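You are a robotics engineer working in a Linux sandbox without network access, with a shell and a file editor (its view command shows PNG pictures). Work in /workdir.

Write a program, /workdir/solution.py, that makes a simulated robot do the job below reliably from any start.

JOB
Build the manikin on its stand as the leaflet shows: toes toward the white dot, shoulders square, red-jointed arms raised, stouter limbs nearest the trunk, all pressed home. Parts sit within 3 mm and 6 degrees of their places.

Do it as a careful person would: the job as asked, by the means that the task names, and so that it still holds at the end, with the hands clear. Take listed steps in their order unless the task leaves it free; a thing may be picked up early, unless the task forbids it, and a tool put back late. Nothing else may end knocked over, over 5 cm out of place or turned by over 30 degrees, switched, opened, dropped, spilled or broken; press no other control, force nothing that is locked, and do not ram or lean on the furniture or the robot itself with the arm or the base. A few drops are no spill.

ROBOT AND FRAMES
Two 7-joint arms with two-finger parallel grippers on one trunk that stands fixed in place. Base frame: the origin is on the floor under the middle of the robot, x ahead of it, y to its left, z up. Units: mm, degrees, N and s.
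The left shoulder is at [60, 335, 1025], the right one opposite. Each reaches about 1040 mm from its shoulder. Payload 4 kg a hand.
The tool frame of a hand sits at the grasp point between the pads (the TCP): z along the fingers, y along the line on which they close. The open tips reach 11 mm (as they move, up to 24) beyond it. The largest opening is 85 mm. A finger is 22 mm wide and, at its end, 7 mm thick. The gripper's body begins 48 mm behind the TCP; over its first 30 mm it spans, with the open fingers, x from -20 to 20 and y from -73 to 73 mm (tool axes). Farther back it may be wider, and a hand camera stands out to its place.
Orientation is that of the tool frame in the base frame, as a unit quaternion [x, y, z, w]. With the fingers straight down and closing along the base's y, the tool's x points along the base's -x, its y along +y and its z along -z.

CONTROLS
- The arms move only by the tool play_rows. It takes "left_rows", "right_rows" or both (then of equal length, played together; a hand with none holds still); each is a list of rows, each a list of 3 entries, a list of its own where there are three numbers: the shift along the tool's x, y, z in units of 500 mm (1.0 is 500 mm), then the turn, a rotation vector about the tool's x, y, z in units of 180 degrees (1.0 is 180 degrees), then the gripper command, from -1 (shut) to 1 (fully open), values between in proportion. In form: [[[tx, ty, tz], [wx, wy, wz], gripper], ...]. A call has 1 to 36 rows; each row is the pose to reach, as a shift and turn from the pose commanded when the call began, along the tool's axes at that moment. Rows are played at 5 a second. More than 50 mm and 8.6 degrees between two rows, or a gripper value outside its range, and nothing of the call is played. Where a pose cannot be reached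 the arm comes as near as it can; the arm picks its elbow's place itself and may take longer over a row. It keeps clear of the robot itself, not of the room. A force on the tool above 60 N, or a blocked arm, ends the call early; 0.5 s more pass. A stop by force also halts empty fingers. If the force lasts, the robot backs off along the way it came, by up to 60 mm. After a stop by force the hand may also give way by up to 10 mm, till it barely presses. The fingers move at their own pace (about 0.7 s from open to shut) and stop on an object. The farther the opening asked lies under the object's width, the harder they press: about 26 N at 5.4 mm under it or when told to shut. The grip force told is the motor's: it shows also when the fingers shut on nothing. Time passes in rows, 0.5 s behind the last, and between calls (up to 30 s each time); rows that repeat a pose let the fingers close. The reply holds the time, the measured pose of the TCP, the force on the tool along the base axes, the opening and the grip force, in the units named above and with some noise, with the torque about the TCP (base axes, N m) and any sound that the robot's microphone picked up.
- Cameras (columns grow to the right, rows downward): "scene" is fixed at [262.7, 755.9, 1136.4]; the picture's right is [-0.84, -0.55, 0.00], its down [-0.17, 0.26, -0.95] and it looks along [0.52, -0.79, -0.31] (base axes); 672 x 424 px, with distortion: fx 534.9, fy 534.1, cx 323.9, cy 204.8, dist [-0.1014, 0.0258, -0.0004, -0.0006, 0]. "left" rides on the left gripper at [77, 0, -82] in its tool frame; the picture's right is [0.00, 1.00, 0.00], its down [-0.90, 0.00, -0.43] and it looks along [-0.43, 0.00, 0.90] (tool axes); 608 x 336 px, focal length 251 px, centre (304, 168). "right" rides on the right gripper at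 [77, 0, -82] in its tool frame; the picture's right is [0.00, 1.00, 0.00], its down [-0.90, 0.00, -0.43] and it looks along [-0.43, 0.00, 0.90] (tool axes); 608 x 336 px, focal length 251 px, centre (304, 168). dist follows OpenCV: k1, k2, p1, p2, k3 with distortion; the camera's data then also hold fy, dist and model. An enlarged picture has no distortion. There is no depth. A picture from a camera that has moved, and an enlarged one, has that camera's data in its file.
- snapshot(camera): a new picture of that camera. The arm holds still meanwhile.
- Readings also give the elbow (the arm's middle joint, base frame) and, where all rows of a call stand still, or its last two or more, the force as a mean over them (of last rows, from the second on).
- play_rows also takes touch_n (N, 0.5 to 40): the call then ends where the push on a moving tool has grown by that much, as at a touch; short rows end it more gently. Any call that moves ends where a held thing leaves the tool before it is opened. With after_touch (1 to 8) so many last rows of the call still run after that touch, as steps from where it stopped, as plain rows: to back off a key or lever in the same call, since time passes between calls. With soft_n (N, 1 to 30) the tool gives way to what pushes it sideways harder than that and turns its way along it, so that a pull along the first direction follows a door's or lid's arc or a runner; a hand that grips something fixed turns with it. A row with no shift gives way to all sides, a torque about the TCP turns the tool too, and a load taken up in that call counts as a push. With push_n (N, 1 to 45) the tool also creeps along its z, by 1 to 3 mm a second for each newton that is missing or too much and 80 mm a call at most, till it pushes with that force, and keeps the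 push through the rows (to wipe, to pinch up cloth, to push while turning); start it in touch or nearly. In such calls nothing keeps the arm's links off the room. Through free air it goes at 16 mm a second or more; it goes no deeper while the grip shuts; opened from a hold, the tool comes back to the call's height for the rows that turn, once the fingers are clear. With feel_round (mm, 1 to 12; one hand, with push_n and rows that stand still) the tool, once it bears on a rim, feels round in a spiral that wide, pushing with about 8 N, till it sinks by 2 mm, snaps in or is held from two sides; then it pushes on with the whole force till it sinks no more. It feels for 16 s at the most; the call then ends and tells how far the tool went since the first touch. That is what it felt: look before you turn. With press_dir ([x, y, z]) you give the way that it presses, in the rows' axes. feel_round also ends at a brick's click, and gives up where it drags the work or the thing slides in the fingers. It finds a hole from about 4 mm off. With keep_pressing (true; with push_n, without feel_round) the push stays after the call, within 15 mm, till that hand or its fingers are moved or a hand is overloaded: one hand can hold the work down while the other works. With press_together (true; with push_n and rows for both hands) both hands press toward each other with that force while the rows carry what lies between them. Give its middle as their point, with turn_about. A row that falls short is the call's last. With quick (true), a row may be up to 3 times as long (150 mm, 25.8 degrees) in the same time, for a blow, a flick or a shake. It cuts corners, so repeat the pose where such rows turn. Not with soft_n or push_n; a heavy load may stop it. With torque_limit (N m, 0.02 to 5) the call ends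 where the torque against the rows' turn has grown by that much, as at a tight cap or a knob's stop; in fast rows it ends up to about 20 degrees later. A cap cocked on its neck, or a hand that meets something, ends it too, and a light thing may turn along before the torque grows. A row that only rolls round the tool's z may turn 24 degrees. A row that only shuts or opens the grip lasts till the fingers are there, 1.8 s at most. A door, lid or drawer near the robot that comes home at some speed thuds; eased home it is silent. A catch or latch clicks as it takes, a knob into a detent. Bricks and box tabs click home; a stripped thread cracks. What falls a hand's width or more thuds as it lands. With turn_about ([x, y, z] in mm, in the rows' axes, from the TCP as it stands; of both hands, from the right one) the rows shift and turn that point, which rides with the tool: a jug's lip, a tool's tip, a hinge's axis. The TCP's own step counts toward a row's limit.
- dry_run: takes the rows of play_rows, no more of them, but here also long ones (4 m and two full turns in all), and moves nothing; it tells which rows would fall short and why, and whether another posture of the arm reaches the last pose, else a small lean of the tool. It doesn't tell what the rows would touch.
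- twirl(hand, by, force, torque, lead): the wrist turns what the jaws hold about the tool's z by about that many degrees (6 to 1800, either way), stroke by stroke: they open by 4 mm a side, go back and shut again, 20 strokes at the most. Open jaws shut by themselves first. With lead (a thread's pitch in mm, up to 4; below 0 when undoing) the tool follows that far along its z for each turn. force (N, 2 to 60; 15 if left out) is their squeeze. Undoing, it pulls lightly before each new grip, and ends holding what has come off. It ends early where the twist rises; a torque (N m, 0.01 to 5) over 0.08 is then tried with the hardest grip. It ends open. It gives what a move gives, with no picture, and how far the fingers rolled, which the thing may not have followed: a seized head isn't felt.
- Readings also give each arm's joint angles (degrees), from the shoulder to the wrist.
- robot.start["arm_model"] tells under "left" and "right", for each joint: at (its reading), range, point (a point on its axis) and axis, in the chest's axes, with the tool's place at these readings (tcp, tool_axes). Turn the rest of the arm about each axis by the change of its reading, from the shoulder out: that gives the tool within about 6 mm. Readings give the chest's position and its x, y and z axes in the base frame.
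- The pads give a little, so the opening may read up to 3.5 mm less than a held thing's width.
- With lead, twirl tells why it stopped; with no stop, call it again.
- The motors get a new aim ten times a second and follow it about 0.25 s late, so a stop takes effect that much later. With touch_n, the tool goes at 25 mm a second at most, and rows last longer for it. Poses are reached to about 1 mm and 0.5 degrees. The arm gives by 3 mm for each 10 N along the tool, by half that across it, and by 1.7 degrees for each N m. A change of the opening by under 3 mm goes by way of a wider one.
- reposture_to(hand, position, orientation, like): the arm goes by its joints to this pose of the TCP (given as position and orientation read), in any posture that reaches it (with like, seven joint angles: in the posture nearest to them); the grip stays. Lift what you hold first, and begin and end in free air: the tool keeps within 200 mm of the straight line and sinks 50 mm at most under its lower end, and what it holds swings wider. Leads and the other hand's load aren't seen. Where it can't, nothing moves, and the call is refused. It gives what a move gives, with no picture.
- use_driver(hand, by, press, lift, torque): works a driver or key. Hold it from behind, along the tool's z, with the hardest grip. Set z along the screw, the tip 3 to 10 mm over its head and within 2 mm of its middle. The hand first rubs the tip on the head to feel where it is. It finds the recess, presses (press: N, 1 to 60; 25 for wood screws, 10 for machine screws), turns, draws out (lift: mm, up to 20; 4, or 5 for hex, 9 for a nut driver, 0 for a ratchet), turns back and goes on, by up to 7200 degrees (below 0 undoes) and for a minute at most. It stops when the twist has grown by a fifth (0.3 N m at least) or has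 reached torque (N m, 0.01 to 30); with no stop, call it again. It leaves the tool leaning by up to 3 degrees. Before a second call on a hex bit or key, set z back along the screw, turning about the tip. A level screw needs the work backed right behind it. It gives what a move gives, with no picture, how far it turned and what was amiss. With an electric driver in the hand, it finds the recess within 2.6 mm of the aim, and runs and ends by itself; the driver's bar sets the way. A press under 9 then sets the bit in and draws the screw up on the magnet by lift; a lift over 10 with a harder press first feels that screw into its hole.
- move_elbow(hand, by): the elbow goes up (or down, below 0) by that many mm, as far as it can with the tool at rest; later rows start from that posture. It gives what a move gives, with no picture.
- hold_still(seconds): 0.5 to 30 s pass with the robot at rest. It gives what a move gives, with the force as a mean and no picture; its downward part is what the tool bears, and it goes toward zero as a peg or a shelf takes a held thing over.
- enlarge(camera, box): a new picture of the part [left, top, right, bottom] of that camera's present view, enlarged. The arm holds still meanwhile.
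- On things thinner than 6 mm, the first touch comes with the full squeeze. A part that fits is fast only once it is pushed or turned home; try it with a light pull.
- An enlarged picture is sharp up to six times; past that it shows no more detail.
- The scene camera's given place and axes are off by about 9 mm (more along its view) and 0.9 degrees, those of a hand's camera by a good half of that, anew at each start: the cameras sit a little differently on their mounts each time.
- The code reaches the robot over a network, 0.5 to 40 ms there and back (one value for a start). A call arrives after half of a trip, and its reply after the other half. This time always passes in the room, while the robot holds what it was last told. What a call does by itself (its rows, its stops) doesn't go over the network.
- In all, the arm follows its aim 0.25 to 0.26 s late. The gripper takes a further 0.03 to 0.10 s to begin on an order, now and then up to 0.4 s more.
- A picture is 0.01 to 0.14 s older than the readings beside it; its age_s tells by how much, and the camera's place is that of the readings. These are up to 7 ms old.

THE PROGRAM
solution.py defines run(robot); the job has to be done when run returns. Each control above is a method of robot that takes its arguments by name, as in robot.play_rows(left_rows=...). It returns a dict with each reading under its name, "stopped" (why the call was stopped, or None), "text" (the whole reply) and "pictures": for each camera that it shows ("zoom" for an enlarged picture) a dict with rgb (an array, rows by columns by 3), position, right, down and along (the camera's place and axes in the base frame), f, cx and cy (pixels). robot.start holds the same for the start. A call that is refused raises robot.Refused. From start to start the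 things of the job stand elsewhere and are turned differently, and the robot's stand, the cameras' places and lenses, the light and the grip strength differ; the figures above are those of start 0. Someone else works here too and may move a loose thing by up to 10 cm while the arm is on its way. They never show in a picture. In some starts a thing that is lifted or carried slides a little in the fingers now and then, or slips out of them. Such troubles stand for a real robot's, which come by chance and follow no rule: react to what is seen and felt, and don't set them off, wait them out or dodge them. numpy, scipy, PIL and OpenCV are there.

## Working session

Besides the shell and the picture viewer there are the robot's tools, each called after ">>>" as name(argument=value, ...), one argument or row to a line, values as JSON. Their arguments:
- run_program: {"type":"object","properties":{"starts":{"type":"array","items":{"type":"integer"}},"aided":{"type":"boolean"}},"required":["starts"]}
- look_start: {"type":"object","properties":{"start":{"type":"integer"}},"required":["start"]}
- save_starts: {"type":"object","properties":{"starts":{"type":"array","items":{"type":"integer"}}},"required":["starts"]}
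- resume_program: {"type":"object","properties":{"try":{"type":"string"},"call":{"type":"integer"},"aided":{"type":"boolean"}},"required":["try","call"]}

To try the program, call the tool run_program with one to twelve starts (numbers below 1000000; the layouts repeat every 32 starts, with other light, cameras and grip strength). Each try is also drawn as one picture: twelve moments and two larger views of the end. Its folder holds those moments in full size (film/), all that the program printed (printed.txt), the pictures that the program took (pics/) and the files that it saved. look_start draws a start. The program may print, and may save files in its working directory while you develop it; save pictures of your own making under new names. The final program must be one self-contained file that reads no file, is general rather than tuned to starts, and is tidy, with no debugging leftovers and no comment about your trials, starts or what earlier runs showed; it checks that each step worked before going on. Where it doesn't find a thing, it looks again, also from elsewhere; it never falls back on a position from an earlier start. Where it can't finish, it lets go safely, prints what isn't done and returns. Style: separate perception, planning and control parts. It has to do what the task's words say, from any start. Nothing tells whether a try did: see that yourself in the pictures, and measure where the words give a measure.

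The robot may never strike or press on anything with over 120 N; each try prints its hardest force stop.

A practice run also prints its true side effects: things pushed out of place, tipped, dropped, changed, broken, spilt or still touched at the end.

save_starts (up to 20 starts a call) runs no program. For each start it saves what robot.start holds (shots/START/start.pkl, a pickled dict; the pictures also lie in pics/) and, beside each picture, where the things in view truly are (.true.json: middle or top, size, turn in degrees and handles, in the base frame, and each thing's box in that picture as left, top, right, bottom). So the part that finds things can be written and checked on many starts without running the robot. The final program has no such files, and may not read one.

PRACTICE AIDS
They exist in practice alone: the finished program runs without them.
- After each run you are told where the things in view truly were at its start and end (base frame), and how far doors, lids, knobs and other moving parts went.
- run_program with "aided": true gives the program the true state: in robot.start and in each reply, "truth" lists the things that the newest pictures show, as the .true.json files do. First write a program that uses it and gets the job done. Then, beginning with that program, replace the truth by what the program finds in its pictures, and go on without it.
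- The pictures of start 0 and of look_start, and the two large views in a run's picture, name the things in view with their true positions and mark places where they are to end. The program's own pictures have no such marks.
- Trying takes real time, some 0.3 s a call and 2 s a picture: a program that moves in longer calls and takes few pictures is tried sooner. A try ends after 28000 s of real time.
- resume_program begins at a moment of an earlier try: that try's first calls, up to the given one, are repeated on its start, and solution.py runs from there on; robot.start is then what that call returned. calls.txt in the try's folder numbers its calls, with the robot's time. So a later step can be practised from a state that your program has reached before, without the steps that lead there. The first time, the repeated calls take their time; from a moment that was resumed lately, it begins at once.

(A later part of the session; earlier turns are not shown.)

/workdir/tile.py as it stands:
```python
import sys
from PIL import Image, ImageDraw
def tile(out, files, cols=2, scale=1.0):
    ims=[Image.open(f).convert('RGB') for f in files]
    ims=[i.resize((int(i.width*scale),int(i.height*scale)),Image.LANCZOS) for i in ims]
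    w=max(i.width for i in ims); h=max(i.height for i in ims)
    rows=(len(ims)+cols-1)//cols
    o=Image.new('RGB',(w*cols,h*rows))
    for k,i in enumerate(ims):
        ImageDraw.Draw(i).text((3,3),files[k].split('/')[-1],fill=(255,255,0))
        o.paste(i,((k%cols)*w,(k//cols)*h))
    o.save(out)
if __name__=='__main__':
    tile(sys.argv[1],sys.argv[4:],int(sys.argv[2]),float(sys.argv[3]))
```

>>> run_program(
  starts=[3201,4708,5926,7113,8587,9230,10457,11890,13014,24539,37725,48863],
)

```text
start 3201: the program ran to its end; ended at 979 s after 889 calls; force stops 0; side effects: none; picture: runs/042_start3201/film.png
truly, at the start (base frame, mm): manikin stand middle [755.0, -56.0, 753.0], turned -92.0 degrees; manikin hip block middle [756.0, 286.0, 764.0], turned -81.0 degrees; manikin foot middle [678.0, 222.0, 759.0], turned -81.0 degrees; manikin shin middle [771.0, 197.0, 775.0], turned -81.0 degrees; manikin thigh middle [742.0, 375.0, 779.0], turned -81.0 degrees; manikin foot middle [671.0, -203.0, 759.0], turned -93.0 degrees; manikin shin middle [757.0, -217.0, 775.0], turned -93.0 degrees; manikin thigh middle [748.0, -397.0, 779.0], turned -93.0 degrees; manikin waist ball middle [669.0, 322.0, 760.0], turned -81.0 degrees; manikin chest middle [753.0, -307.0, 772.0], turned -93.0 degrees; manikin head middle [670.0, -353.0, 767.0], turned -93.0 degrees; manikin upper arm middle [693.0, 174.0, 771.0], turned -81.0 degrees; manikin forearm middle [661.0, 372.0, 768.0], turned -81.0 degrees; manikin hand middle [677.0, 273.0, 762.0], turned -81.0 degrees; manikin upper arm middle [673.0, -303.0, 771.0], turned -93.0 degrees; manikin forearm middle [668.0, -403.0, 768.0], turned -93.0 degrees
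truly, at the end (base frame, mm): manikin stand middle [756.0, -56.0, 753.0], turned -93.0 degrees; manikin hip block middle [762.0, -57.0, 876.0], turned -93.0 degrees; manikin foot middle [755.0, -44.0, 769.0], turned -93.0 degrees; manikin shin middle [762.0, -44.0, 797.0], turned -143.0 degrees; manikin thigh middle [762.0, -44.0, 846.0], turned -113.0 degrees; manikin foot middle [754.0, -69.0, 769.0], turned -93.0 degrees; manikin shin middle [761.0, -69.0, 797.0], turned -86.0 degrees; manikin thigh middle [761.0, -69.0, 846.0], turned -5.0 degrees; manikin waist ball middle [762.0, -57.0, 894.0], turned -120.0 degrees; manikin chest middle [762.0, -57.0, 921.0], turned -94.0 degrees; manikin head middle [762.0, -56.0, 955.0], turned -77.0 degrees; manikin upper arm middle [763.0, -30.0, 954.0], turned -145.0 degrees; manikin forearm middle [763.0, -30.0, 988.0], turned -124.0 degrees; manikin hand middle [763.0, -30.0, 1013.0], turned -94.0 degrees; manikin forearm middle [760.0, -83.0, 988.0], turned -66.0 degrees; manikin hand middle [760.0, -83.0, 1013.0], turned -91.0 degrees
Looking again: the hip block slipped out of the fingers.
Looking again: the hand slipped out of the fingers.
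Looking again: the stand may have turned with the hand.
The manikin is built.

start 4708: the program ran to its end; ended at 782 s after 666 calls; force stops 0; side effects: none; picture: runs/042_start4708/film.png
truly, at the start (base frame, mm): manikin stand middle [749.0, -56.0, 753.0], turned -82.0 degrees; manikin hip block middle [740.0, 273.0, 764.0], turned -80.0 degrees; manikin foot middle [663.0, 209.0, 759.0], turned -80.0 degrees; manikin shin middle [756.0, 184.0, 775.0], turned -80.0 degrees; manikin thigh middle [725.0, 362.0, 779.0], turned -80.0 degrees; manikin foot middle [689.0, -209.0, 759.0], turned -94.0 degrees; manikin shin middle [776.0, -225.0, 775.0], turned -94.0 degrees; manikin thigh middle [762.0, -405.0, 779.0], turned -94.0 degrees; manikin waist ball middle [653.0, 309.0, 760.0], turned -80.0 degrees; manikin chest middle [769.0, -315.0, 772.0], turned -94.0 degrees; manikin head middle [686.0, -359.0, 767.0], turned -94.0 degrees; manikin upper arm middle [679.0, 161.0, 771.0], turned -80.0 degrees; manikin forearm middle [644.0, 358.0, 768.0], turned -80.0 degrees; manikin hand middle [661.0, 259.0, 762.0], turned -80.0 degrees; manikin upper arm middle [689.0, -309.0, 771.0], turned -94.0 degrees; manikin forearm middle [682.0, -409.0, 768.0], turned -94.0 degrees
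truly, at the end (base frame, mm): manikin stand middle [749.0, -56.0, 753.0], turned -82.0 degrees; manikin hip block middle [755.0, -55.0, 876.0], turned -81.0 degrees; manikin foot middle [746.0, -44.0, 769.0], turned -82.0 degrees; manikin shin middle [753.0, -43.0, 797.0], turned -143.0 degrees; manikin thigh middle [753.0, -43.0, 846.0], turned -151.0 degrees; manikin foot middle [750.0, -68.0, 769.0], turned -82.0 degrees; manikin shin middle [757.0, -68.0, 797.0], turned -86.0 degrees; manikin thigh middle [757.0, -68.0, 846.0], turned -57.0 degrees; manikin waist ball middle [756.0, -55.0, 894.0], turned -146.0 degrees; manikin chest middle [756.0, -55.0, 921.0], turned -82.0 degrees; manikin head middle [756.0, -55.0, 955.0], turned -76.0 degrees; manikin upper arm middle [752.0, -29.0, 954.0], turned -122.0 degrees; manikin forearm middle [752.0, -29.0, 988.0], turned -108.0 degrees; manikin hand middle [752.0, -29.0, 1013.0], turned -82.0 degrees; manikin upper arm middle [759.0, -81.0, 954.0], turned -16.0 degrees; manikin forearm middle [759.0, -81.0, 988.0], turned -65.0 degrees
The manikin is built.

start 5926: the program ran to its end; ended at 945 s after 819 calls; force stops 0; side effects: none; picture: runs/042_start5926/film.png
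truly, at the start (base frame, mm): manikin stand middle [753.0, 32.0, 753.0], turned -76.0 degrees; manikin hip block middle [757.0, 285.0, 764.0], turned -76.0 degrees; manikin foot middle [684.0, 216.0, 759.0], turned -76.0 degrees; manikin shin middle [778.0, 198.0, 775.0], turned -76.0 degrees; manikin thigh middle [735.0, 373.0, 779.0], turned -76.0 degrees; manikin foot middle [675.0, -207.0, 759.0], turned -87.0 degrees; manikin shin middle [763.0, -212.0, 775.0], turned -87.0 degrees; manikin thigh middle [773.0, -392.0, 779.0], turned -87.0 degrees; manikin waist ball middle [667.0, 314.0, 760.0], turned -76.0 degrees; manikin chest middle [768.0, -302.0, 772.0], turned -87.0 degrees; manikin head middle [691.0, -357.0, 767.0], turned -87.0 degrees; manikin upper arm middle [703.0, 169.0, 771.0], turned -76.0 degrees; manikin forearm middle [655.0, 363.0, 768.0], turned -76.0 degrees; manikin hand middle [679.0, 266.0, 762.0], turned -76.0 degrees; manikin upper arm middle [688.0, -307.0, 771.0], turned -87.0 degrees; manikin forearm middle [693.0, -406.0, 768.0], turned -87.0 degrees
truly, at the end (base frame, mm): manikin stand middle [753.0, 32.0, 753.0], turned -76.0 degrees; manikin hip block middle [759.0, 33.0, 876.0], turned -77.0 degrees; manikin foot middle [749.0, 43.0, 769.0], turned -76.0 degrees; manikin shin middle [762.0, 21.0, 797.0], turned -92.0 degrees; manikin thigh middle [756.0, 45.0, 846.0], turned -143.0 degrees; manikin foot middle [755.0, 19.0, 769.0], turned -76.0 degrees; manikin shin middle [756.0, 45.0, 797.0], turned 71.0 degrees; manikin thigh middle [762.0, 21.0, 846.0], turned -63.0 degrees; manikin waist ball middle [759.0, 33.0, 894.0], turned -122.0 degrees; manikin chest middle [759.0, 33.0, 921.0], turned -77.0 degrees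; manikin head middle [759.0, 33.0, 955.0], turned -7.0 degrees; manikin upper arm middle [753.0, 59.0, 954.0], turned -143.0 degrees; manikin forearm middle [765.0, 7.0, 988.0], turned -101.0 degrees; manikin hand middle [753.0, 59.0, 1013.0], turned -76.0 degrees; manikin upper arm middle [765.0, 7.0, 954.0], turned -13.0 degrees; manikin forearm middle [753.0, 59.0, 988.0], turned -41.0 degrees
Looking again: the shin slipped out of the fingers.
Looking again: the head slipped out of the fingers.
The manikin is built.

start 7113: the program ran to its end; ended at 813 s after 706 calls; force stops 0; side effects: none; picture: runs/042_start7113/film.png
truly, at the start (base frame, mm): manikin stand middle [764.0, 11.0, 753.0], turned -122.0 degrees; manikin hip block middle [767.0, 282.0, 764.0], turned -93.0 degrees; manikin foot middle [678.0, 236.0, 759.0], turned -93.0 degrees; manikin shin middle [763.0, 192.0, 775.0], turned -93.0 degrees; manikin thigh middle [771.0, 372.0, 779.0], turned -93.0 degrees; manikin foot middle [649.0, -212.0, 759.0], turned -78.0 degrees; manikin shin middle [736.0, -204.0, 775.0], turned -78.0 degrees; manikin thigh middle [774.0, -380.0, 779.0], turned -78.0 degrees; manikin waist ball middle [690.0, 336.0, 760.0], turned -93.0 degrees; manikin chest middle [755.0, -292.0, 772.0], turned -78.0 degrees; manikin head middle [687.0, -358.0, 767.0], turned -78.0 degrees; manikin upper arm middle [683.0, 186.0, 771.0], turned -93.0 degrees; manikin forearm middle [692.0, 386.0, 768.0], turned -93.0 degrees; manikin hand middle [688.0, 286.0, 762.0], turned -93.0 degrees; manikin upper arm middle [677.0, -309.0, 771.0], turned -78.0 degrees; manikin forearm middle [697.0, -406.0, 768.0], turned -78.0 degrees
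truly, at the end (base frame, mm): manikin stand middle [765.0, 12.0, 753.0], turned -122.0 degrees; manikin hip block middle [770.0, 9.0, 876.0], turned -122.0 degrees; manikin foot middle [770.0, 22.0, 769.0], turned -113.0 degrees; manikin shin middle [776.0, 19.0, 797.0], turned -105.0 degrees; manikin thigh middle [776.0, 19.0, 846.0], turned -115.0 degrees; manikin foot middle [757.0, 2.0, 769.0], turned -122.0 degrees; manikin shin middle [763.0, -2.0, 797.0], turned -40.0 degrees; manikin thigh middle [763.0, -2.0, 846.0], turned -20.0 degrees; manikin waist ball middle [770.0, 9.0, 894.0], turned -115.0 degrees; manikin chest middle [770.0, 9.0, 921.0], turned -122.0 degrees; manikin head middle [770.0, 9.0, 954.0], turned -50.0 degrees; manikin upper arm middle [784.0, 31.0, 954.0], turned -154.0 degrees; manikin forearm middle [756.0, -14.0, 988.0], turned -125.0 degrees; manikin hand middle [784.0, 31.0, 1013.0], turned -122.0 degrees; manikin forearm middle [784.0, 31.0, 988.0], turned -41.0 degrees; manikin hand middle [756.0, -14.0, 1013.0], turned -122.0 degrees
Not done: one foot is not square and home.

start 8587: the program ran to its end; ended at 884 s after 760 calls; force stops 0; side effects: none; picture: runs/042_start8587/film.png
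truly, at the start (base frame, mm): manikin stand middle [743.0, 11.0, 753.0], turned -73.0 degrees; manikin hip block middle [763.0, 288.0, 764.0], turned -87.0 degrees; manikin foot middle [678.0, 235.0, 759.0], turned -87.0 degrees; manikin shin middle [767.0, 199.0, 775.0], turned -87.0 degrees; manikin thigh middle [759.0, 378.0, 779.0], turned -87.0 degrees; manikin foot middle [674.0, -207.0, 759.0], turned -87.0 degrees; manikin shin middle [761.0, -212.0, 775.0], turned -87.0 degrees; manikin thigh middle [771.0, -392.0, 779.0], turned -87.0 degrees; manikin waist ball middle [681.0, 335.0, 760.0], turned -87.0 degrees; manikin chest middle [766.0, -302.0, 772.0], turned -87.0 degrees; manikin head middle [689.0, -356.0, 767.0], turned -87.0 degrees; manikin upper arm middle [687.0, 185.0, 771.0], turned -87.0 degrees; manikin forearm middle [678.0, 385.0, 768.0], turned -87.0 degrees; manikin hand middle [683.0, 285.0, 762.0], turned -87.0 degrees; manikin upper arm middle [686.0, -306.0, 771.0], turned -87.0 degrees; manikin forearm middle [692.0, -406.0, 768.0], turned -87.0 degrees
truly, at the end (base frame, mm): manikin stand middle [743.0, 11.0, 753.0], turned -72.0 degrees; manikin hip block middle [748.0, 13.0, 876.0], turned -72.0 degrees; manikin foot middle [738.0, 23.0, 769.0], turned -74.0 degrees; manikin shin middle [745.0, 25.0, 797.0], turned -140.0 degrees; manikin thigh middle [745.0, 25.0, 846.0], turned -150.0 degrees; manikin foot middle [745.0, -1.0, 769.0], turned -73.0 degrees; manikin shin middle [752.0, 1.0, 797.0], turned -70.0 degrees; manikin thigh middle [752.0, 1.0, 846.0], turned -60.0 degrees; manikin waist ball middle [748.0, 13.0, 894.0], turned -129.0 degrees; manikin chest middle [748.0, 13.0, 921.0], turned -73.0 degrees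; manikin head middle [748.0, 13.0, 954.0], turned -60.0 degrees; manikin upper arm middle [740.0, 38.0, 954.0], turned -149.0 degrees; manikin forearm middle [740.0, 38.0, 988.0], turned -121.0 degrees; manikin hand middle [741.0, 38.0, 1013.0], turned -71.0 degrees; manikin upper arm middle [756.0, -13.0, 954.0], turned -9.0 degrees; manikin forearm middle [756.0, -13.0, 988.0], turned -49.0 degrees
The manikin is built.

start 9230: the program ran to its end; ended at 1122 s after 995 calls; force stops 0; side effects: none; picture: runs/042_start9230/film.png
truly, at the start (base frame, mm): manikin stand middle [731.0, -47.0, 753.0], turned -97.0 degrees; manikin hip block middle [740.0, 280.0, 764.0], turned -75.0 degrees; manikin foot middle [669.0, 209.0, 759.0], turned -75.0 degrees; manikin shin middle [763.0, 193.0, 775.0], turned -75.0 degrees; manikin thigh middle [716.0, 367.0, 779.0], turned -75.0 degrees; manikin foot middle [648.0, -206.0, 759.0], turned -77.0 degrees; manikin shin middle [736.0, -197.0, 775.0], turned -77.0 degrees; manikin thigh middle [775.0, -372.0, 779.0], turned -77.0 degrees; manikin waist ball middle [649.0, 307.0, 760.0], turned -75.0 degrees; manikin chest middle [755.0, -285.0, 772.0], turned -77.0 degrees; manikin head middle [688.0, -351.0, 767.0], turned -77.0 degrees; manikin upper arm middle [689.0, 162.0, 771.0], turned -75.0 degrees; manikin forearm middle [636.0, 355.0, 768.0], turned -75.0 degrees; manikin hand middle [662.0, 259.0, 762.0], turned -75.0 degrees; manikin upper arm middle [677.0, -302.0, 771.0], turned -77.0 degrees; manikin forearm middle [699.0, -400.0, 768.0], turned -77.0 degrees
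truly, at the end (base frame, mm): manikin stand middle [731.0, -47.0, 753.0], turned -97.0 degrees; manikin hip block middle [737.0, -48.0, 876.0], turned 83.0 degrees; manikin foot middle [731.0, -34.0, 769.0], turned -97.0 degrees; manikin shin middle [738.0, -35.0, 797.0], turned -92.0 degrees; manikin thigh middle [738.0, -35.0, 846.0], turned -102.0 degrees; manikin foot middle [728.0, -59.0, 769.0], turned -96.0 degrees; manikin shin middle [735.0, -60.0, 797.0], turned -14.0 degrees; manikin thigh middle [735.0, -60.0, 846.0], turned -4.0 degrees; manikin waist ball middle [737.0, -48.0, 894.0], turned -154.0 degrees; manikin chest middle [737.0, -48.0, 921.0], turned -97.0 degrees; manikin head middle [737.0, -47.0, 955.0], turned -53.0 degrees; manikin upper arm middle [740.0, -21.0, 954.0], turned -131.0 degrees; manikin forearm middle [740.0, -21.0, 988.0], turned -103.0 degrees; manikin hand middle [740.0, -21.0, 1013.0], turned 83.0 degrees; manikin upper arm middle [734.0, -74.0, 954.0], turned 7.0 degrees; manikin forearm middle [734.0, -74.0, 988.0], turned -45.0 degrees
Looking again: the hip block slipped out of the fingers.
Looking again: the hip block slipped out of the fingers.
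Looking again: the hand slipped out of the fingers.
Looking again: the stand may have turned with the hand.
The manikin is built.

start 10457: the program ran to its end; ended at 844 s after 734 calls; force stops 0; side effects: none; picture: runs/042_start10457/film.png
truly, at the start (base frame, mm): manikin stand middle [751.0, 21.0, 753.0], turned -87.0 degrees; manikin hip block middle [763.0, 282.0, 764.0], turned -84.0 degrees; manikin foot middle [682.0, 222.0, 759.0], turned -84.0 degrees; manikin shin middle [773.0, 192.0, 775.0], turned -84.0 degrees; manikin thigh middle [753.0, 371.0, 779.0], turned -84.0 degrees; manikin foot middle [683.0, -174.0, 759.0], turned -97.0 degrees; manikin shin middle [768.0, -194.0, 775.0], turned -97.0 degrees; manikin thigh middle [748.0, -373.0, 779.0], turned -97.0 degrees; manikin waist ball middle [678.0, 323.0, 760.0], turned -84.0 degrees; manikin chest middle [758.0, -283.0, 772.0], turned -97.0 degrees; manikin head middle [673.0, -324.0, 767.0], turned -97.0 degrees; manikin upper arm middle [695.0, 173.0, 771.0], turned -84.0 degrees; manikin forearm middle [672.0, 372.0, 768.0], turned -84.0 degrees; manikin hand middle [684.0, 273.0, 762.0], turned -84.0 degrees; manikin upper arm middle [679.0, -274.0, 771.0], turned -97.0 degrees; manikin forearm middle [667.0, -374.0, 768.0], turned -97.0 degrees
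truly, at the end (base frame, mm): manikin stand middle [751.0, 21.0, 753.0], turned -87.0 degrees; manikin hip block middle [757.0, 21.0, 876.0], turned -86.0 degrees; manikin foot middle [749.0, 33.0, 769.0], turned -86.0 degrees; manikin shin middle [756.0, 34.0, 797.0], turned -150.0 degrees; manikin thigh middle [756.0, 34.0, 846.0], turned -159.0 degrees; manikin foot middle [751.0, 8.0, 769.0], turned -86.0 degrees; manikin shin middle [758.0, 9.0, 797.0], turned -83.0 degrees; manikin thigh middle [758.0, 9.0, 846.0], turned -73.0 degrees; manikin waist ball middle [757.0, 21.0, 894.0], turned -123.0 degrees; manikin chest middle [757.0, 21.0, 921.0], turned -86.0 degrees; manikin head middle [757.0, 21.0, 956.0], turned -73.0 degrees; manikin upper arm middle [755.0, 48.0, 954.0], turned -140.0 degrees; manikin forearm middle [755.0, 48.0, 988.0], turned -108.0 degrees; manikin hand middle [755.0, 48.0, 1013.0], turned -86.0 degrees; manikin upper arm middle [759.0, -5.0, 954.0], turned -32.0 degrees; manikin forearm middle [759.0, -5.0, 988.0], turned -74.0 degrees
The manikin is built.

start 11890: the program ran to its end; ended at 839 s after 715 calls; force stops 0; side effects: none; picture: runs/042_start11890/film.png
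truly, at the start (base frame, mm): manikin stand middle [756.0, -4.0, 753.0], turned -85.0 degrees; manikin hip block middle [754.0, 283.0, 764.0], turned -83.0 degrees; manikin foot middle [673.0, 223.0, 759.0], turned -83.0 degrees; manikin shin middle [764.0, 193.0, 775.0], turned -83.0 degrees; manikin thigh middle [743.0, 372.0, 779.0], turned -83.0 degrees; manikin foot middle [672.0, -204.0, 759.0], turned -96.0 degrees; manikin shin middle [758.0, -223.0, 775.0], turned -96.0 degrees; manikin thigh middle [740.0, -402.0, 779.0], turned -96.0 degrees; manikin waist ball middle [669.0, 323.0, 760.0], turned -83.0 degrees; manikin chest middle [749.0, -312.0, 772.0], turned -96.0 degrees; manikin head middle [664.0, -354.0, 767.0], turned -96.0 degrees; manikin upper arm middle [686.0, 174.0, 771.0], turned -83.0 degrees; manikin forearm middle [663.0, 373.0, 768.0], turned -83.0 degrees; manikin hand middle [674.0, 274.0, 762.0], turned -83.0 degrees; manikin upper arm middle [669.0, -305.0, 771.0], turned -96.0 degrees; manikin forearm middle [660.0, -404.0, 768.0], turned -96.0 degrees
truly, at the end (base frame, mm): manikin stand middle [756.0, -4.0, 753.0], turned -85.0 degrees; manikin hip block middle [763.0, -4.0, 876.0], turned -85.0 degrees; manikin foot middle [754.0, 8.0, 769.0], turned -85.0 degrees; manikin shin middle [761.0, 9.0, 797.0], turned -148.0 degrees; manikin thigh middle [761.0, 9.0, 846.0], turned -158.0 degrees; manikin foot middle [756.0, -17.0, 769.0], turned -85.0 degrees; manikin shin middle [763.0, -16.0, 797.0], turned -81.0 degrees; manikin thigh middle [763.0, -16.0, 846.0], turned -61.0 degrees; manikin waist ball middle [763.0, -4.0, 894.0], turned -127.0 degrees; manikin chest middle [762.0, -4.0, 921.0], turned -85.0 degrees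; manikin head middle [763.0, -3.0, 956.0], turned -70.0 degrees; manikin upper arm middle [760.0, 23.0, 954.0], turned -138.0 degrees; manikin forearm middle [760.0, 23.0, 988.0], turned -106.0 degrees; manikin hand middle [760.0, 23.0, 1013.0], turned -85.0 degrees; manikin upper arm middle [765.0, -30.0, 954.0], turned -21.0 degrees; manikin forearm middle [765.0, -30.0, 988.0], turned -60.0 degrees
The manikin is built.

start 13014: the program ran to its end; ended at 803 s after 689 calls; force stops 0; side effects: none; picture: runs/042_start13014/film.png
truly, at the start (base frame, mm): manikin stand middle [734.0, 21.0, 753.0], turned -93.0 degrees; manikin hip block middle [745.0, 272.0, 764.0], turned -87.0 degrees; manikin foot middle [660.0, 218.0, 759.0], turned -87.0 degrees; manikin shin middle [749.0, 182.0, 775.0], turned -87.0 degrees; manikin thigh middle [741.0, 362.0, 779.0], turned -87.0 degrees; manikin foot middle [693.0, -172.0, 759.0], turned -100.0 degrees; manikin shin middle [777.0, -197.0, 775.0], turned -100.0 degrees; manikin thigh middle [745.0, -375.0, 779.0], turned -100.0 degrees; manikin waist ball middle [663.0, 318.0, 760.0], turned -87.0 degrees; manikin chest middle [761.0, -286.0, 772.0], turned -100.0 degrees; manikin head middle [673.0, -321.0, 767.0], turned -100.0 degrees; manikin upper arm middle [670.0, 169.0, 771.0], turned -87.0 degrees; manikin forearm middle [660.0, 368.0, 768.0], turned -87.0 degrees; manikin hand middle [665.0, 268.0, 762.0], turned -87.0 degrees; manikin upper arm middle [682.0, -272.0, 771.0], turned -100.0 degrees; manikin forearm middle [665.0, -370.0, 768.0], turned -100.0 degrees
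truly, at the end (base frame, mm): manikin stand middle [734.0, 21.0, 753.0], turned -93.0 degrees; manikin hip block middle [740.0, 21.0, 876.0], turned -93.0 degrees; manikin foot middle [733.0, 34.0, 769.0], turned -93.0 degrees; manikin shin middle [740.0, 33.0, 797.0], turned -100.0 degrees; manikin thigh middle [740.0, 33.0, 846.0], turned -110.0 degrees; manikin foot middle [732.0, 9.0, 769.0], turned -92.0 degrees; manikin shin middle [739.0, 8.0, 797.0], turned -32.0 degrees; manikin thigh middle [739.0, 8.0, 846.0], turned -24.0 degrees; manikin waist ball middle [740.0, 21.0, 894.0], turned -146.0 degrees; manikin chest middle [740.0, 21.0, 921.0], turned -93.0 degrees; manikin head middle [740.0, 21.0, 956.0], turned -74.0 degrees; manikin upper arm middle [741.0, 48.0, 954.0], turned -140.0 degrees; manikin forearm middle [741.0, 48.0, 988.0], turned -110.0 degrees; manikin hand middle [741.0, 48.0, 1013.0], turned -95.0 degrees; manikin forearm middle [738.0, -5.0, 988.0], turned -74.0 degrees; manikin hand middle [738.0, -5.0, 1013.0], turned -93.0 degrees
The manikin is built.

start 24539: the program ran to its end; ended at 868 s after 755 calls; force stops 0; side effects: none; picture: runs/042_start24539/film.png
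truly, at the start (base frame, mm): manikin stand middle [734.0, -34.0, 753.0], turned -63.0 degrees; manikin hip block middle [742.0, 267.0, 764.0], turned -97.0 degrees; manikin foot middle [649.0, 227.0, 759.0], turned -97.0 degrees; manikin shin middle [731.0, 177.0, 775.0], turned -97.0 degrees; manikin thigh middle [753.0, 356.0, 779.0], turned -97.0 degrees; manikin foot middle [655.0, -196.0, 759.0], turned -82.0 degrees; manikin shin middle [743.0, -194.0, 775.0], turned -82.0 degrees; manikin thigh middle [766.0, -372.0, 779.0], turned -82.0 degrees; manikin waist ball middle [669.0, 326.0, 760.0], turned -97.0 degrees; manikin chest middle [755.0, -283.0, 772.0], turned -82.0 degrees; manikin head middle [682.0, -343.0, 767.0], turned -82.0 degrees; manikin upper arm middle [651.0, 177.0, 771.0], turned -97.0 degrees; manikin forearm middle [675.0, 375.0, 768.0], turned -97.0 degrees; manikin hand middle [663.0, 276.0, 762.0], turned -97.0 degrees; manikin upper arm middle [675.0, -294.0, 771.0], turned -82.0 degrees; manikin forearm middle [688.0, -393.0, 768.0], turned -82.0 degrees
truly, at the end (base frame, mm): manikin stand middle [734.0, -34.0, 753.0], turned -63.0 degrees; manikin hip block middle [740.0, -31.0, 876.0], turned -64.0 degrees; manikin foot middle [728.0, -24.0, 769.0], turned -63.0 degrees; manikin shin middle [734.0, -20.0, 797.0], turned -140.0 degrees; manikin thigh middle [734.0, -20.0, 846.0], turned -161.0 degrees; manikin foot middle [739.0, -46.0, 769.0], turned -63.0 degrees; manikin shin middle [745.0, -43.0, 797.0], turned -66.0 degrees; manikin thigh middle [745.0, -43.0, 846.0], turned -56.0 degrees; manikin waist ball middle [740.0, -31.0, 894.0], turned -137.0 degrees; manikin chest middle [740.0, -31.0, 921.0], turned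 -64.0 degrees; manikin head middle [740.0, -31.0, 955.0], turned -55.0 degrees; manikin upper arm middle [728.0, -8.0, 954.0], turned -150.0 degrees; manikin forearm middle [752.0, -55.0, 988.0], turned -140.0 degrees; manikin hand middle [728.0, -8.0, 1013.0], turned -63.0 degrees; manikin upper arm middle [752.0, -55.0, 954.0], turned -5.0 degrees; manikin forearm middle [728.0, -8.0, 988.0], turned -47.0 degrees
The manikin is built.

start 37725: the program ran to its end; ended at 784 s after 678 calls; force stops 0; side effects: none; picture: runs/042_start37725/film.png
truly, at the start (base frame, mm): manikin stand middle [765.0, 9.0, 753.0], turned -99.0 degrees; manikin hip block middle [764.0, 273.0, 764.0], turned -89.0 degrees; manikin foot middle [678.0, 221.0, 759.0], turned -89.0 degrees; manikin shin middle [766.0, 183.0, 775.0], turned -89.0 degrees; manikin thigh middle [762.0, 363.0, 779.0], turned -89.0 degrees; manikin foot middle [697.0, -171.0, 759.0], turned -104.0 degrees; manikin shin middle [779.0, -201.0, 775.0], turned -104.0 degrees; manikin thigh middle [737.0, -376.0, 779.0], turned -104.0 degrees; manikin waist ball middle [683.0, 321.0, 760.0], turned -89.0 degrees; manikin chest middle [758.0, -289.0, 772.0], turned -104.0 degrees; manikin head middle [669.0, -318.0, 767.0], turned -104.0 degrees; manikin upper arm middle [686.0, 171.0, 771.0], turned -89.0 degrees; manikin forearm middle [682.0, 371.0, 768.0], turned -89.0 degrees; manikin hand middle [684.0, 271.0, 762.0], turned -89.0 degrees; manikin upper arm middle [681.0, -270.0, 771.0], turned -104.0 degrees; manikin forearm middle [657.0, -367.0, 768.0], turned -104.0 degrees
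truly, at the end (base frame, mm): manikin stand middle [765.0, 9.0, 753.0], turned -99.0 degrees; manikin hip block middle [771.0, 8.0, 876.0], turned -100.0 degrees; manikin foot middle [765.0, 22.0, 769.0], turned -99.0 degrees; manikin shin middle [773.0, 21.0, 797.0], turned -98.0 degrees; manikin thigh middle [773.0, 21.0, 846.0], turned -108.0 degrees; manikin foot middle [762.0, -3.0, 769.0], turned -98.0 degrees; manikin shin middle [769.0, -4.0, 797.0], turned -43.0 degrees; manikin thigh middle [769.0, -4.0, 846.0], turned -33.0 degrees; manikin waist ball middle [771.0, 8.0, 894.0], turned -107.0 degrees; manikin chest middle [771.0, 8.0, 921.0], turned -99.0 degrees; manikin head middle [771.0, 9.0, 955.0], turned -73.0 degrees; manikin upper arm middle [775.0, 35.0, 954.0], turned -146.0 degrees; manikin forearm middle [775.0, 34.0, 988.0], turned -108.0 degrees; manikin hand middle [775.0, 34.0, 1013.0], turned -98.0 degrees; manikin upper arm middle [767.0, -18.0, 954.0], turned -53.0 degrees; manikin forearm middle [767.0, -18.0, 988.0], turned -84.0 degrees
The manikin is built.

start 48863: the program ran to its end; ended at 963 s after 830 calls; force stops 0; side effects: none; picture: runs/042_start48863/film.png
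truly, at the start (base frame, mm): manikin stand middle [771.0, -57.0, 753.0], turned -100.0 degrees; manikin hip block middle [745.0, 289.0, 764.0], turned -90.0 degrees; manikin foot middle [658.0, 239.0, 759.0], turned -90.0 degrees; manikin shin middle [745.0, 199.0, 775.0], turned -90.0 degrees; manikin thigh middle [746.0, 379.0, 779.0], turned -90.0 degrees; manikin foot middle [684.0, -176.0, 759.0], turned -102.0 degrees; manikin shin middle [768.0, -204.0, 775.0], turned -102.0 degrees; manikin thigh middle [731.0, -380.0, 779.0], turned -102.0 degrees; manikin waist ball middle [666.0, 339.0, 760.0], turned -90.0 degrees; manikin chest middle [750.0, -292.0, 772.0], turned -102.0 degrees; manikin head middle [661.0, -325.0, 767.0], turned -102.0 degrees; manikin upper arm middle [665.0, 189.0, 771.0], turned -90.0 degrees; manikin forearm middle [666.0, 389.0, 768.0], turned -90.0 degrees; manikin hand middle [665.0, 289.0, 762.0], turned -90.0 degrees; manikin upper arm middle [671.0, -276.0, 771.0], turned -102.0 degrees; manikin forearm middle [651.0, -373.0, 768.0], turned -102.0 degrees
truly, at the end (base frame, mm): manikin stand middle [771.0, -57.0, 753.0], turned -100.0 degrees; manikin hip block middle [777.0, -58.0, 876.0], turned -99.0 degrees; manikin foot middle [772.0, -45.0, 769.0], turned -100.0 degrees; manikin shin middle [779.0, -46.0, 797.0], turned -110.0 degrees; manikin thigh middle [779.0, -46.0, 846.0], turned -120.0 degrees; manikin foot middle [768.0, -70.0, 769.0], turned -99.0 degrees; manikin shin middle [775.0, -71.0, 797.0], turned -42.0 degrees; manikin thigh middle [775.0, -71.0, 846.0], turned -33.0 degrees; manikin waist ball middle [777.0, -58.0, 894.0], turned -153.0 degrees; manikin chest middle [777.0, -58.0, 921.0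], turned -99.0 degrees; manikin head middle [777.0, -58.0, 954.0], turned -135.0 degrees; manikin upper arm middle [781.0, -32.0, 954.0], turned -150.0 degrees; manikin forearm middle [781.0, -32.0, 988.0], turned -120.0 degrees; manikin hand middle [781.0, -32.0, 1013.0], turned -99.0 degrees; manikin forearm middle [773.0, -85.0, 988.0], turned -81.0 degrees; manikin hand middle [773.0, -85.0, 1013.0], turned -100.0 degrees
Looking again: the head is not seen at its place.
Looking again: the head was laid out for a better grasp.
The manikin is built.
```

```bash
cd /workdir; sed -n 60,150p runs/042_start7113/calls.txt | awk '{printf "%s:%s(%s) ", $1,$4,$2}'; echo; ls runs/042_start7113/pics | grep png | head -70 | tr '\n' ' '; cat dbg.py
```

```text
60:snapshot(97.0) 61:enlarge(97.1) 62:snapshot(97.8) 63:enlarge(97.9) 64:enlarge(98.7) 65:enlarge(98.7) 66:dry_run(99.5) 67:play_rows(100.6) 68:dry_run(100.6) 69:play_rows(101.7) 70:snapshot(101.8) 71:snapshot(101.8) 72:snapshot(101.8) 73:enlarge(101.9) 74:enlarge(104.5) 75:enlarge(105.8) 76:enlarge(105.9) 77:enlarge(106.8) 78:enlarge(107.4) 79:snapshot(107.5) 80:enlarge(107.5) 81:enlarge(107.5) 82:enlarge(108.5) 83:enlarge(110.5) 84:enlarge(111.4) 85:enlarge(111.7) 86:dry_run(112.5) 87:play_rows(114.8) 88:dry_run(114.9) 89:play_rows(116.4) 90:enlarge(116.4) 91:dry_run(117.0) 92:play_rows(118.3) 93:enlarge(118.3) 94:play_rows(121.5) 95:play_rows(122.6) 96:play_rows(123.7) 97:play_rows(124.8) 98:play_rows(126.0) 99:play_rows(127.3) 100:play_rows(128.8) 101:dry_run(128.8) 102:play_rows(131.2) 103:enlarge(131.2) 104:dry_run(131.3) 105:play_rows(133.1) 106:enlarge(133.1) 107:enlarge(133.1) 108:play_rows(135.3) 109:play_rows(136.8) 110:play_rows(137.9) 111:play_rows(140.4) 112:play_rows(141.5) 113:play_rows(142.8) 114:play_rows(144.8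) 115:enlarge(144.8) 116:enlarge(144.8) 117:dry_run(145.5) 118:play_rows(148.4) 119:dry_run(148.4) 120:play_rows(150.6) 121:enlarge(150.6) 122:dry_run(151.0) 123:play_rows(152.3) 124:enlarge(152.4) 125:play_rows(155.6) 126:play_rows(156.7) 127:play_rows(157.8) 128:play_rows(158.9) 129:play_rows(160.1) 130:play_rows(161.4) 131:play_rows(162.9) 132:dry_run(163.2) 133:play_rows(165.5) 134:enlarge(165.5) 135:dry_run(165.6) 136:play_rows(166.9) 137:play_rows(168.1) 138:enlarge(168.1) 139:enlarge(168.1) 140:play_rows(170.4) 141:play_rows(172.0) 142:play_rows(173.1) 143:play_rows(174.2) 144:play_rows(175.3) 145:play_rows(177.9) 146:play_rows(179.0) 147:play_rows(180.1) 148:play_rows(181.8) 149:play_rows(183.8) 150:enlarge(183.8) 
000_left.png 000_right.png 000_scene.png 005_left.png 006_left.png 009_zoom.png 013_zoom.png 016_zoom.png 020_left.png 021_zoom.png 024_left.png 025_zoom.png 029_zoom.png 033_zoom.png 037_right.png 038_right.png 041_zoom.png 045_zoom.png 049_zoom.png 053_right.png 054_zoom.png 058_right.png 059_zoom.png 063_zoom.png 066_zoom.png 073_left.png 074_zoom.png 075_right.png 076_zoom.png 077_zoom.png 079_zoom.png 084_left.png 085_right.png 086_left.png 087_zoom.png 088_zoom.png 090_zoom.png 091_zoom.png 092_zoom.png 093_zoom.png 094_right.png 095_zoom.png 096_zoom.png 097_zoom.png 098_zoom.png 100_zoom.png 101_zoom.png 107_zoom.png 110_zoom.png 122_zoom.png 125_zoom.png 126_zoom.png 135_zoom.png 136_zoom.png 142_zoom.png 145_zoom.png 157_zoom.png 161_zoom.png 162_zoom.png 174_zoom.png 175_zoom.png 181_zoom.png 184_zoom.png 192_zoom.png 195_zoom.png 196_zoom.png 216_zoom.png 217_zoom.png 223_zoom.png 226_zoom.png 

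# ---- development only
import pickle as _pk, time as _tm, traceback as _tb, sys as _sys, os as _os
np.set_printoptions(precision=2, suppress=True, linewidth=170)
_fit, _run, _N = fit, run, [0]
_LOG = open('log.txt', 'w', buffering=1)
_print = print
def print(*a, **k):
    _print(*a, file=_LOG, **k)
    if str(a[0]).startswith(('Looking again', 'Not done', 'The man', 'DROP', 'TWIST', 'RESEAT')): _print(*a)
def _draw(view, b, others, txt):
    im = np.clip(view.rgb, 0, 255).astype(np.uint8).copy()
    o = trace(b, view, others)
    if len(o.points):
        px = view.project(apply(b.pose, o.points)); off, ok = view.edges(px, o.normals, 3); ok &= abs(off) < 2
        for p, k in zip(px, ok): cv2.circle(im, tuple((p * 16).astype(int).tolist()), 12, (0, 255, 0) if k else (255, 0, 255), -1, cv2.LINE_AA, 4)
    cv2.putText(im, txt, (4, 14), 0, .5, (255, 255, 0), 1, cv2.LINE_AA)
    return im
def fit(body, views, spread, others=(), about=None, wide=True):
    f = _fit(body, views, spread, others, about, wide)
    who = _sys._getframe(1).f_code.co_name
    if who not in ('find_standing', 'find_stand', 'tumble', 'recognise', 'find_fallen', 'find_tcp', 'lying'):
        _N[0] += 1
        A = shift(body.centre) if about is None else about
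        print(f'  fit{_N[0]} {who} {body.kind.name}', step_of(inverse(A) @ f.body.pose @ inverse(body.pose) @ A), '%.2f' % f.support, [(len(h), int(100 * h.mean())) for h in f.hits], 'at', f.body.pose[:3, 3], 'tilt %.1f' % angle_between(f.body.pose[:3, 2], UP))
        if views: cv2.imwrite(f'fit{_N[0]:03}.jpg', np.hstack([_draw(v, f.body, others, f'{_N[0]} {who} {body.kind.name}') for v in views])[..., ::-1])
        _pk.dump((body.kind.name, body.pose, [v._pic for v in views], [v.mount for v in views and []], [(v.mount.step, v.mount.offset) for v in views], spread, about, wide, [(o.kind.name, o.pose, o.kind.points if o.kind.name == 'fingers' else None) for o in others]), open(f'fit{_N[0]:03}.pkl', 'wb'))
    return f
_vinit = View.__init__
def _vi(s, picture, mount):
    _vinit(s, picture, mount); s._pic = picture
View.__init__ = _vi
_note = Arm.note
def _n(s, r):
    ex = [x for x in r['text'].split('\n') if x and not x.startswith(('stop', 'left_', 'right_', 'chest', 'time_s', 'left joints', 'right joints'))]
    if ex or r['stopped']: print('   >>', s.name, r['time_s'], _sys._getframe(2).f_code.co_name, (r['stopped'] or '')[:70], ex)
    if s.held and 'left the tool' in (r['stopped'] or ''): print('  SLIP', s.held.kind.name, r[s.name + '_position'])
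    return _note(s, r)
Arm.note = _n
_ps = plan_step
def plan_step(*a, **k):
    m, i = r = _ps(*a, **k)
    if m:
        t, l = m.taken @ m.grasp.tool, m.left @ m.grasp.tool
        print(f'PLAN {m.part.kind.name} {m.hand} at {m.part.centre.round()} az {bearing(t[:3,2]):.0f} {bearing(l[:3,2]):.0f} lean {angle_between(t[:3,2],-UP):.0f} {angle_between(l[:3,2],-UP):.0f} w {m.grasp.width:.1f} cost {m.grasp.cost:.1f} {m.cost:.1f}')
    else: print('PLAN none')
    return r
_pr = plan_relay
def plan_relay(*a):
    m = _pr(*a)
    if m:
        t, l = m.taken @ m.grasp.tool, m.left @ m.grasp.tool
        print(f'RELAY {m.part.kind.name} {m.hand} at {m.part.centre.round()} to {m.left[:3,3].round()} az {bearing(t[:3,2]):.0f} {bearing(l[:3,2]):.0f} lean {angle_between(t[:3,2],-UP):.0f} {angle_between(l[:3,2],-UP):.0f} cost {m.cost:.1f}')
    return m
_rp = Arm.reposture
def _r2(s, pose, like):
    print('  reposture', s.name, s.read('joint angles').round(), like.round()); r = _rp(s, pose, like); print('   ->', r); return r
Arm.reposture = _r2
_cf = Arm.can_follow
def _c2(s, way):
    ok = _cf(s, way)
    if not ok: print('  cannot', s.name, s.read('joint angles').round(), len(way), s.robot.dry_run(**s.rows(way))['text'][:260])
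    return ok
Arm.can_follow = _c2
_cal = calibrate
def calibrate(s, m):
    r = _cal(s, m); print('CAL', len(s), step_of(r[0].pose), round(r[1], 2), m[0].step, m[1].step, m[1].offset); return r
_su = Workplace.set_up
def _su2(s):
    _su(s); print('TCP', *[apply(CAMERA_MOUNT @ pose_of(a.mount.step), a.mount.tcp) for a in s.arms.values()])
Workplace.set_up = _su2
_id = find_standing
def find_standing(v, p, *a):
    b = _id(v, p, *a); print('  id', p.spot.round(), b and (b.kind.name, b.centre.round())); return b
_ff = find_fallen
def find_fallen(views, spot, kinds, ground, others):
    _N[0] += 1; n = _N[0]; t0 = _tm.process_time(); _FF[:] = []
    b = _ff(views, spot, kinds, ground, others)
    print(f'  FALLEN{n}', spot.round(), len(views), [k.name for k in kinds][:4], np.array(_FF), b and (b.kind.name, b.centre.round(1), 'tilt %.0f' % angle_between(b.pose[:3, 2], UP), 'gap %.1f' % (b.points[:, 2] - ground.level(b.points)).min()), 'cpu %.0f' % (_tm.process_time() - t0))
    if kinds:
        T = [_draw(v, b, others, f'{n} {b.kind.name}') if b else np.clip(v.rgb, 0, 255).astype(np.uint8) for v in views]
        cv2.imwrite(f'fallen{n:03}.jpg', np.hstack([t[:, 136:472] for t in T])[..., ::-1])
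        with open(f'fallen{n:03}.pkl', 'wb') as f:
            p = _P(f); p.seen = {}; p.dump(([(v._pic, v.mount) for v in views], spot, kinds, ground, others))
    return b
_FF = []
_tu = tumble
def tumble(*a):
    f = _tu(*a); _FF.append(f.support); return f
_prs = plan_rescue
def plan_rescue(*a):
    m = _prs(*a)
    if m:
        t, l = m.taken @ m.grasp.tool, m.left @ m.grasp.tool
        print(f'RESCUE {m.part.kind.name} {m.hand} at {m.part.centre.round()} to {m.left[:3,3].round()} az {bearing(t[:3,2]):.0f} {bearing(l[:3,2]):.0f} lean {angle_between(t[:3,2],-UP):.0f} w {m.grasp.width:.0f} skew {angle_between(m.grasp.tool[:3,1], UP):.0f} cost {m.cost:.1f}')
    else: print('RESCUE none')
    return m
_sf = Arm.set_fingers
def _s(s, o):
    _sf(s, o); print('  fingers', s.name, round(o, 1), s.width, s.read('grip_force'), s.force, s.read('joint angles').round(), s.reading['time_s'])
Arm.set_fingers = _s
_CALLS = [0]
class _R:
    def __init__(s, r): s._r = r; s.start = r.start; s.Refused = r.Refused
    def __getattr__(s, n):
        f = getattr(s._r, n)
        def g(**k):
            _CALLS[0] += 1
            r = f(**k)
            if r.get('truth') and n == 'snapshot': _TRUTH.append(r['truth'])
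            return r
        return g
_KINDS = {k.name: k for k in PARTS + [STAND] + [v for v in list(globals().values()) if isinstance(v, Kind)]}
class _P(_pk.Pickler):
    def persistent_id(s, o):
        if isinstance(o, Kind) and _KINDS.get(o.name) is o: return ('K', o.name)
        if isinstance(o, _R): return ('R', 0)
        if isinstance(o, type) and globals().get(o.__name__) is o: return ('C', o.__name__)
        if isinstance(o, (Kind, Piece, Body, Ground, Mount, Arm, Builder, Reach, Joints, Workplace, Figure)): 
            if id(o) not in s.seen:
                s.seen[id(o)] = o; return ('N', id(o), type(o).__name__, o.__dict__)
            return ('O', id(o))
class _U(_pk.Unpickler):
    def persistent_load(s, p):
        if p[0] == 'K': return _KINDS[p[1]]
        if p[0] == 'R': return s.robot
        if p[0] == 'C': return globals()[p[1]]
        o = s.seen.setdefault(p[1], None)
        if o is None: o = s.seen[p[1]] = object.__new__(globals()[p[2]])
        if p[0] == 'N': o.__dict__.update(p[3])
        return o
def _save(b):
    with open(f'state{_CALLS[0]:04}.pkl', 'wb') as f:
        p = _P(f); p.seen = {}; p.dump((b, {k: {**v, 'rgb': v['rgb'][:, :, :1] * 0} for k, v in b.work.arms['left'].robot.start['pictures'].items() if k != 'scene'}))
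    print('STATE', _CALLS[0], len(b.work.figure.parts))
def _load(name, robot):
    u = _U(open(name, 'rb')); u.seen = {}; u.robot = robot
    return u.load()
_ap = Builder.perform
def _a(s, m, *a):
    _save(s)
    if m.__name__ == 'reseat': print(' RESEAT', s.work.figure.parts[a[0]].kind.name, '%.1f' % s.work.figure.twist(s.work.figure.parts[a[0]]), a[0] in s.unpressed)
    return _ap(s, m, *a)
Builder.perform = _a
_ex = Builder.examine
def _e(s, place, kind, views):
    _ex(s, place, kind, views); p = s.work.figure.parts.get(place)
    print('  DEV', kind.name, place, p and round(float(s.work.figure.twist(p)), 1), place in s.unpressed)
Builder.examine = _e
_ea = Arm.ease
def _e2(s, rest, down):
    r = _ea(s, rest, down); ins = _sys._getframe(1).f_locals.get('self')
    print('    ', ins.offset if isinstance(ins, Insertion) else 'unload', r.round(1), s.width, s.snaps); return r
Arm.ease = _e2
_ip = Insertion.press
def _p(s):
    print('  above', s.offset); return _ip(s)
Insertion.press = _p
_lm = Ground.lay_mats
def _l2(s, mats):
    print('  MATS', [(m.centre[:2].round(1), round(float(bearing(m.pose[:3, 0])), 1), np.ptp(m.kind.points, axis=0)[:2].round()) for m in mats]); _lm(s, mats)
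Ground.lay_mats = _l2
_sv = Workplace.survey
def _s3(s):
    _sv(s); print('  SURVEY wanted', {k.name: n for k, n in s.wanted().items()}, 'lying', [(b.kind.name, b.centre.round(), round(float(angle_between(b.pose[:3, 2], UP)))) for b in s.loose if not b.upright])
    seen = {}
    for t in _TRUTH[-40:]:
        for x in t: seen[x['name']] = seen.get(x['name'], set()) | {(tuple(x.get('centre', ())), x.get('yaw'))}
    for k in list(s.wanted()) + [b.kind for b in s.loose if not b.upright]: print('  TRUTH', k.name, seen.get('manikin ' + k.name))
    del _TRUTH[:]
Workplace.survey = _s3
_TRUTH = []
def run(robot):
    robot = _R(robot); t0 = _tm.time()
    try:
        if robot.start['time_s'] > 1:
            name = open('/workdir/resume.txt').read().strip()
            b, pics = _load(name, robot); _CALLS[0] = int(name[-8:-4])
            robot.start['pictures'] = pics
            for a in b.work.arms.values(): a.reading = robot.start
            b.build(); b.finish()
        else: _run(robot)
    except Exception: print(_tb.format_exc()); _print(_tb.format_exc()[-150:])
    print('REAL', round(_tm.time() - t0), 'CPU', round(_tm.process_time()))
```

```bash
cd /workdir; P=runs/042_start7113/pics; python tile.py v/f7113.png 3 0.75 $P/107_zoom.png $P/110_zoom.png $P/122_zoom.png $P/125_zoom.png $P/126_zoom.png $P/135_zoom.png $P/136_zoom.png $P/142_zoom.png $P/145_zoom.png $P/157_zoom.png $P/161_zoom.png $P/162_zoom.png $P/174_zoom.png $P/175_zoom.png $P/192_zoom.png; cat $P/125_zoom.json
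```

```text
{"position": [730.2, 17.2, 906.8], "right": [-0.5321, -0.8467, -0.0033], "down": [-0.7975, 0.5025, -0.3338], "along": [0.2842, -0.1749, -0.9427], "f": 671.5, "cx": 275.9, "cy": 24.7, "age_s": 0.045}
```

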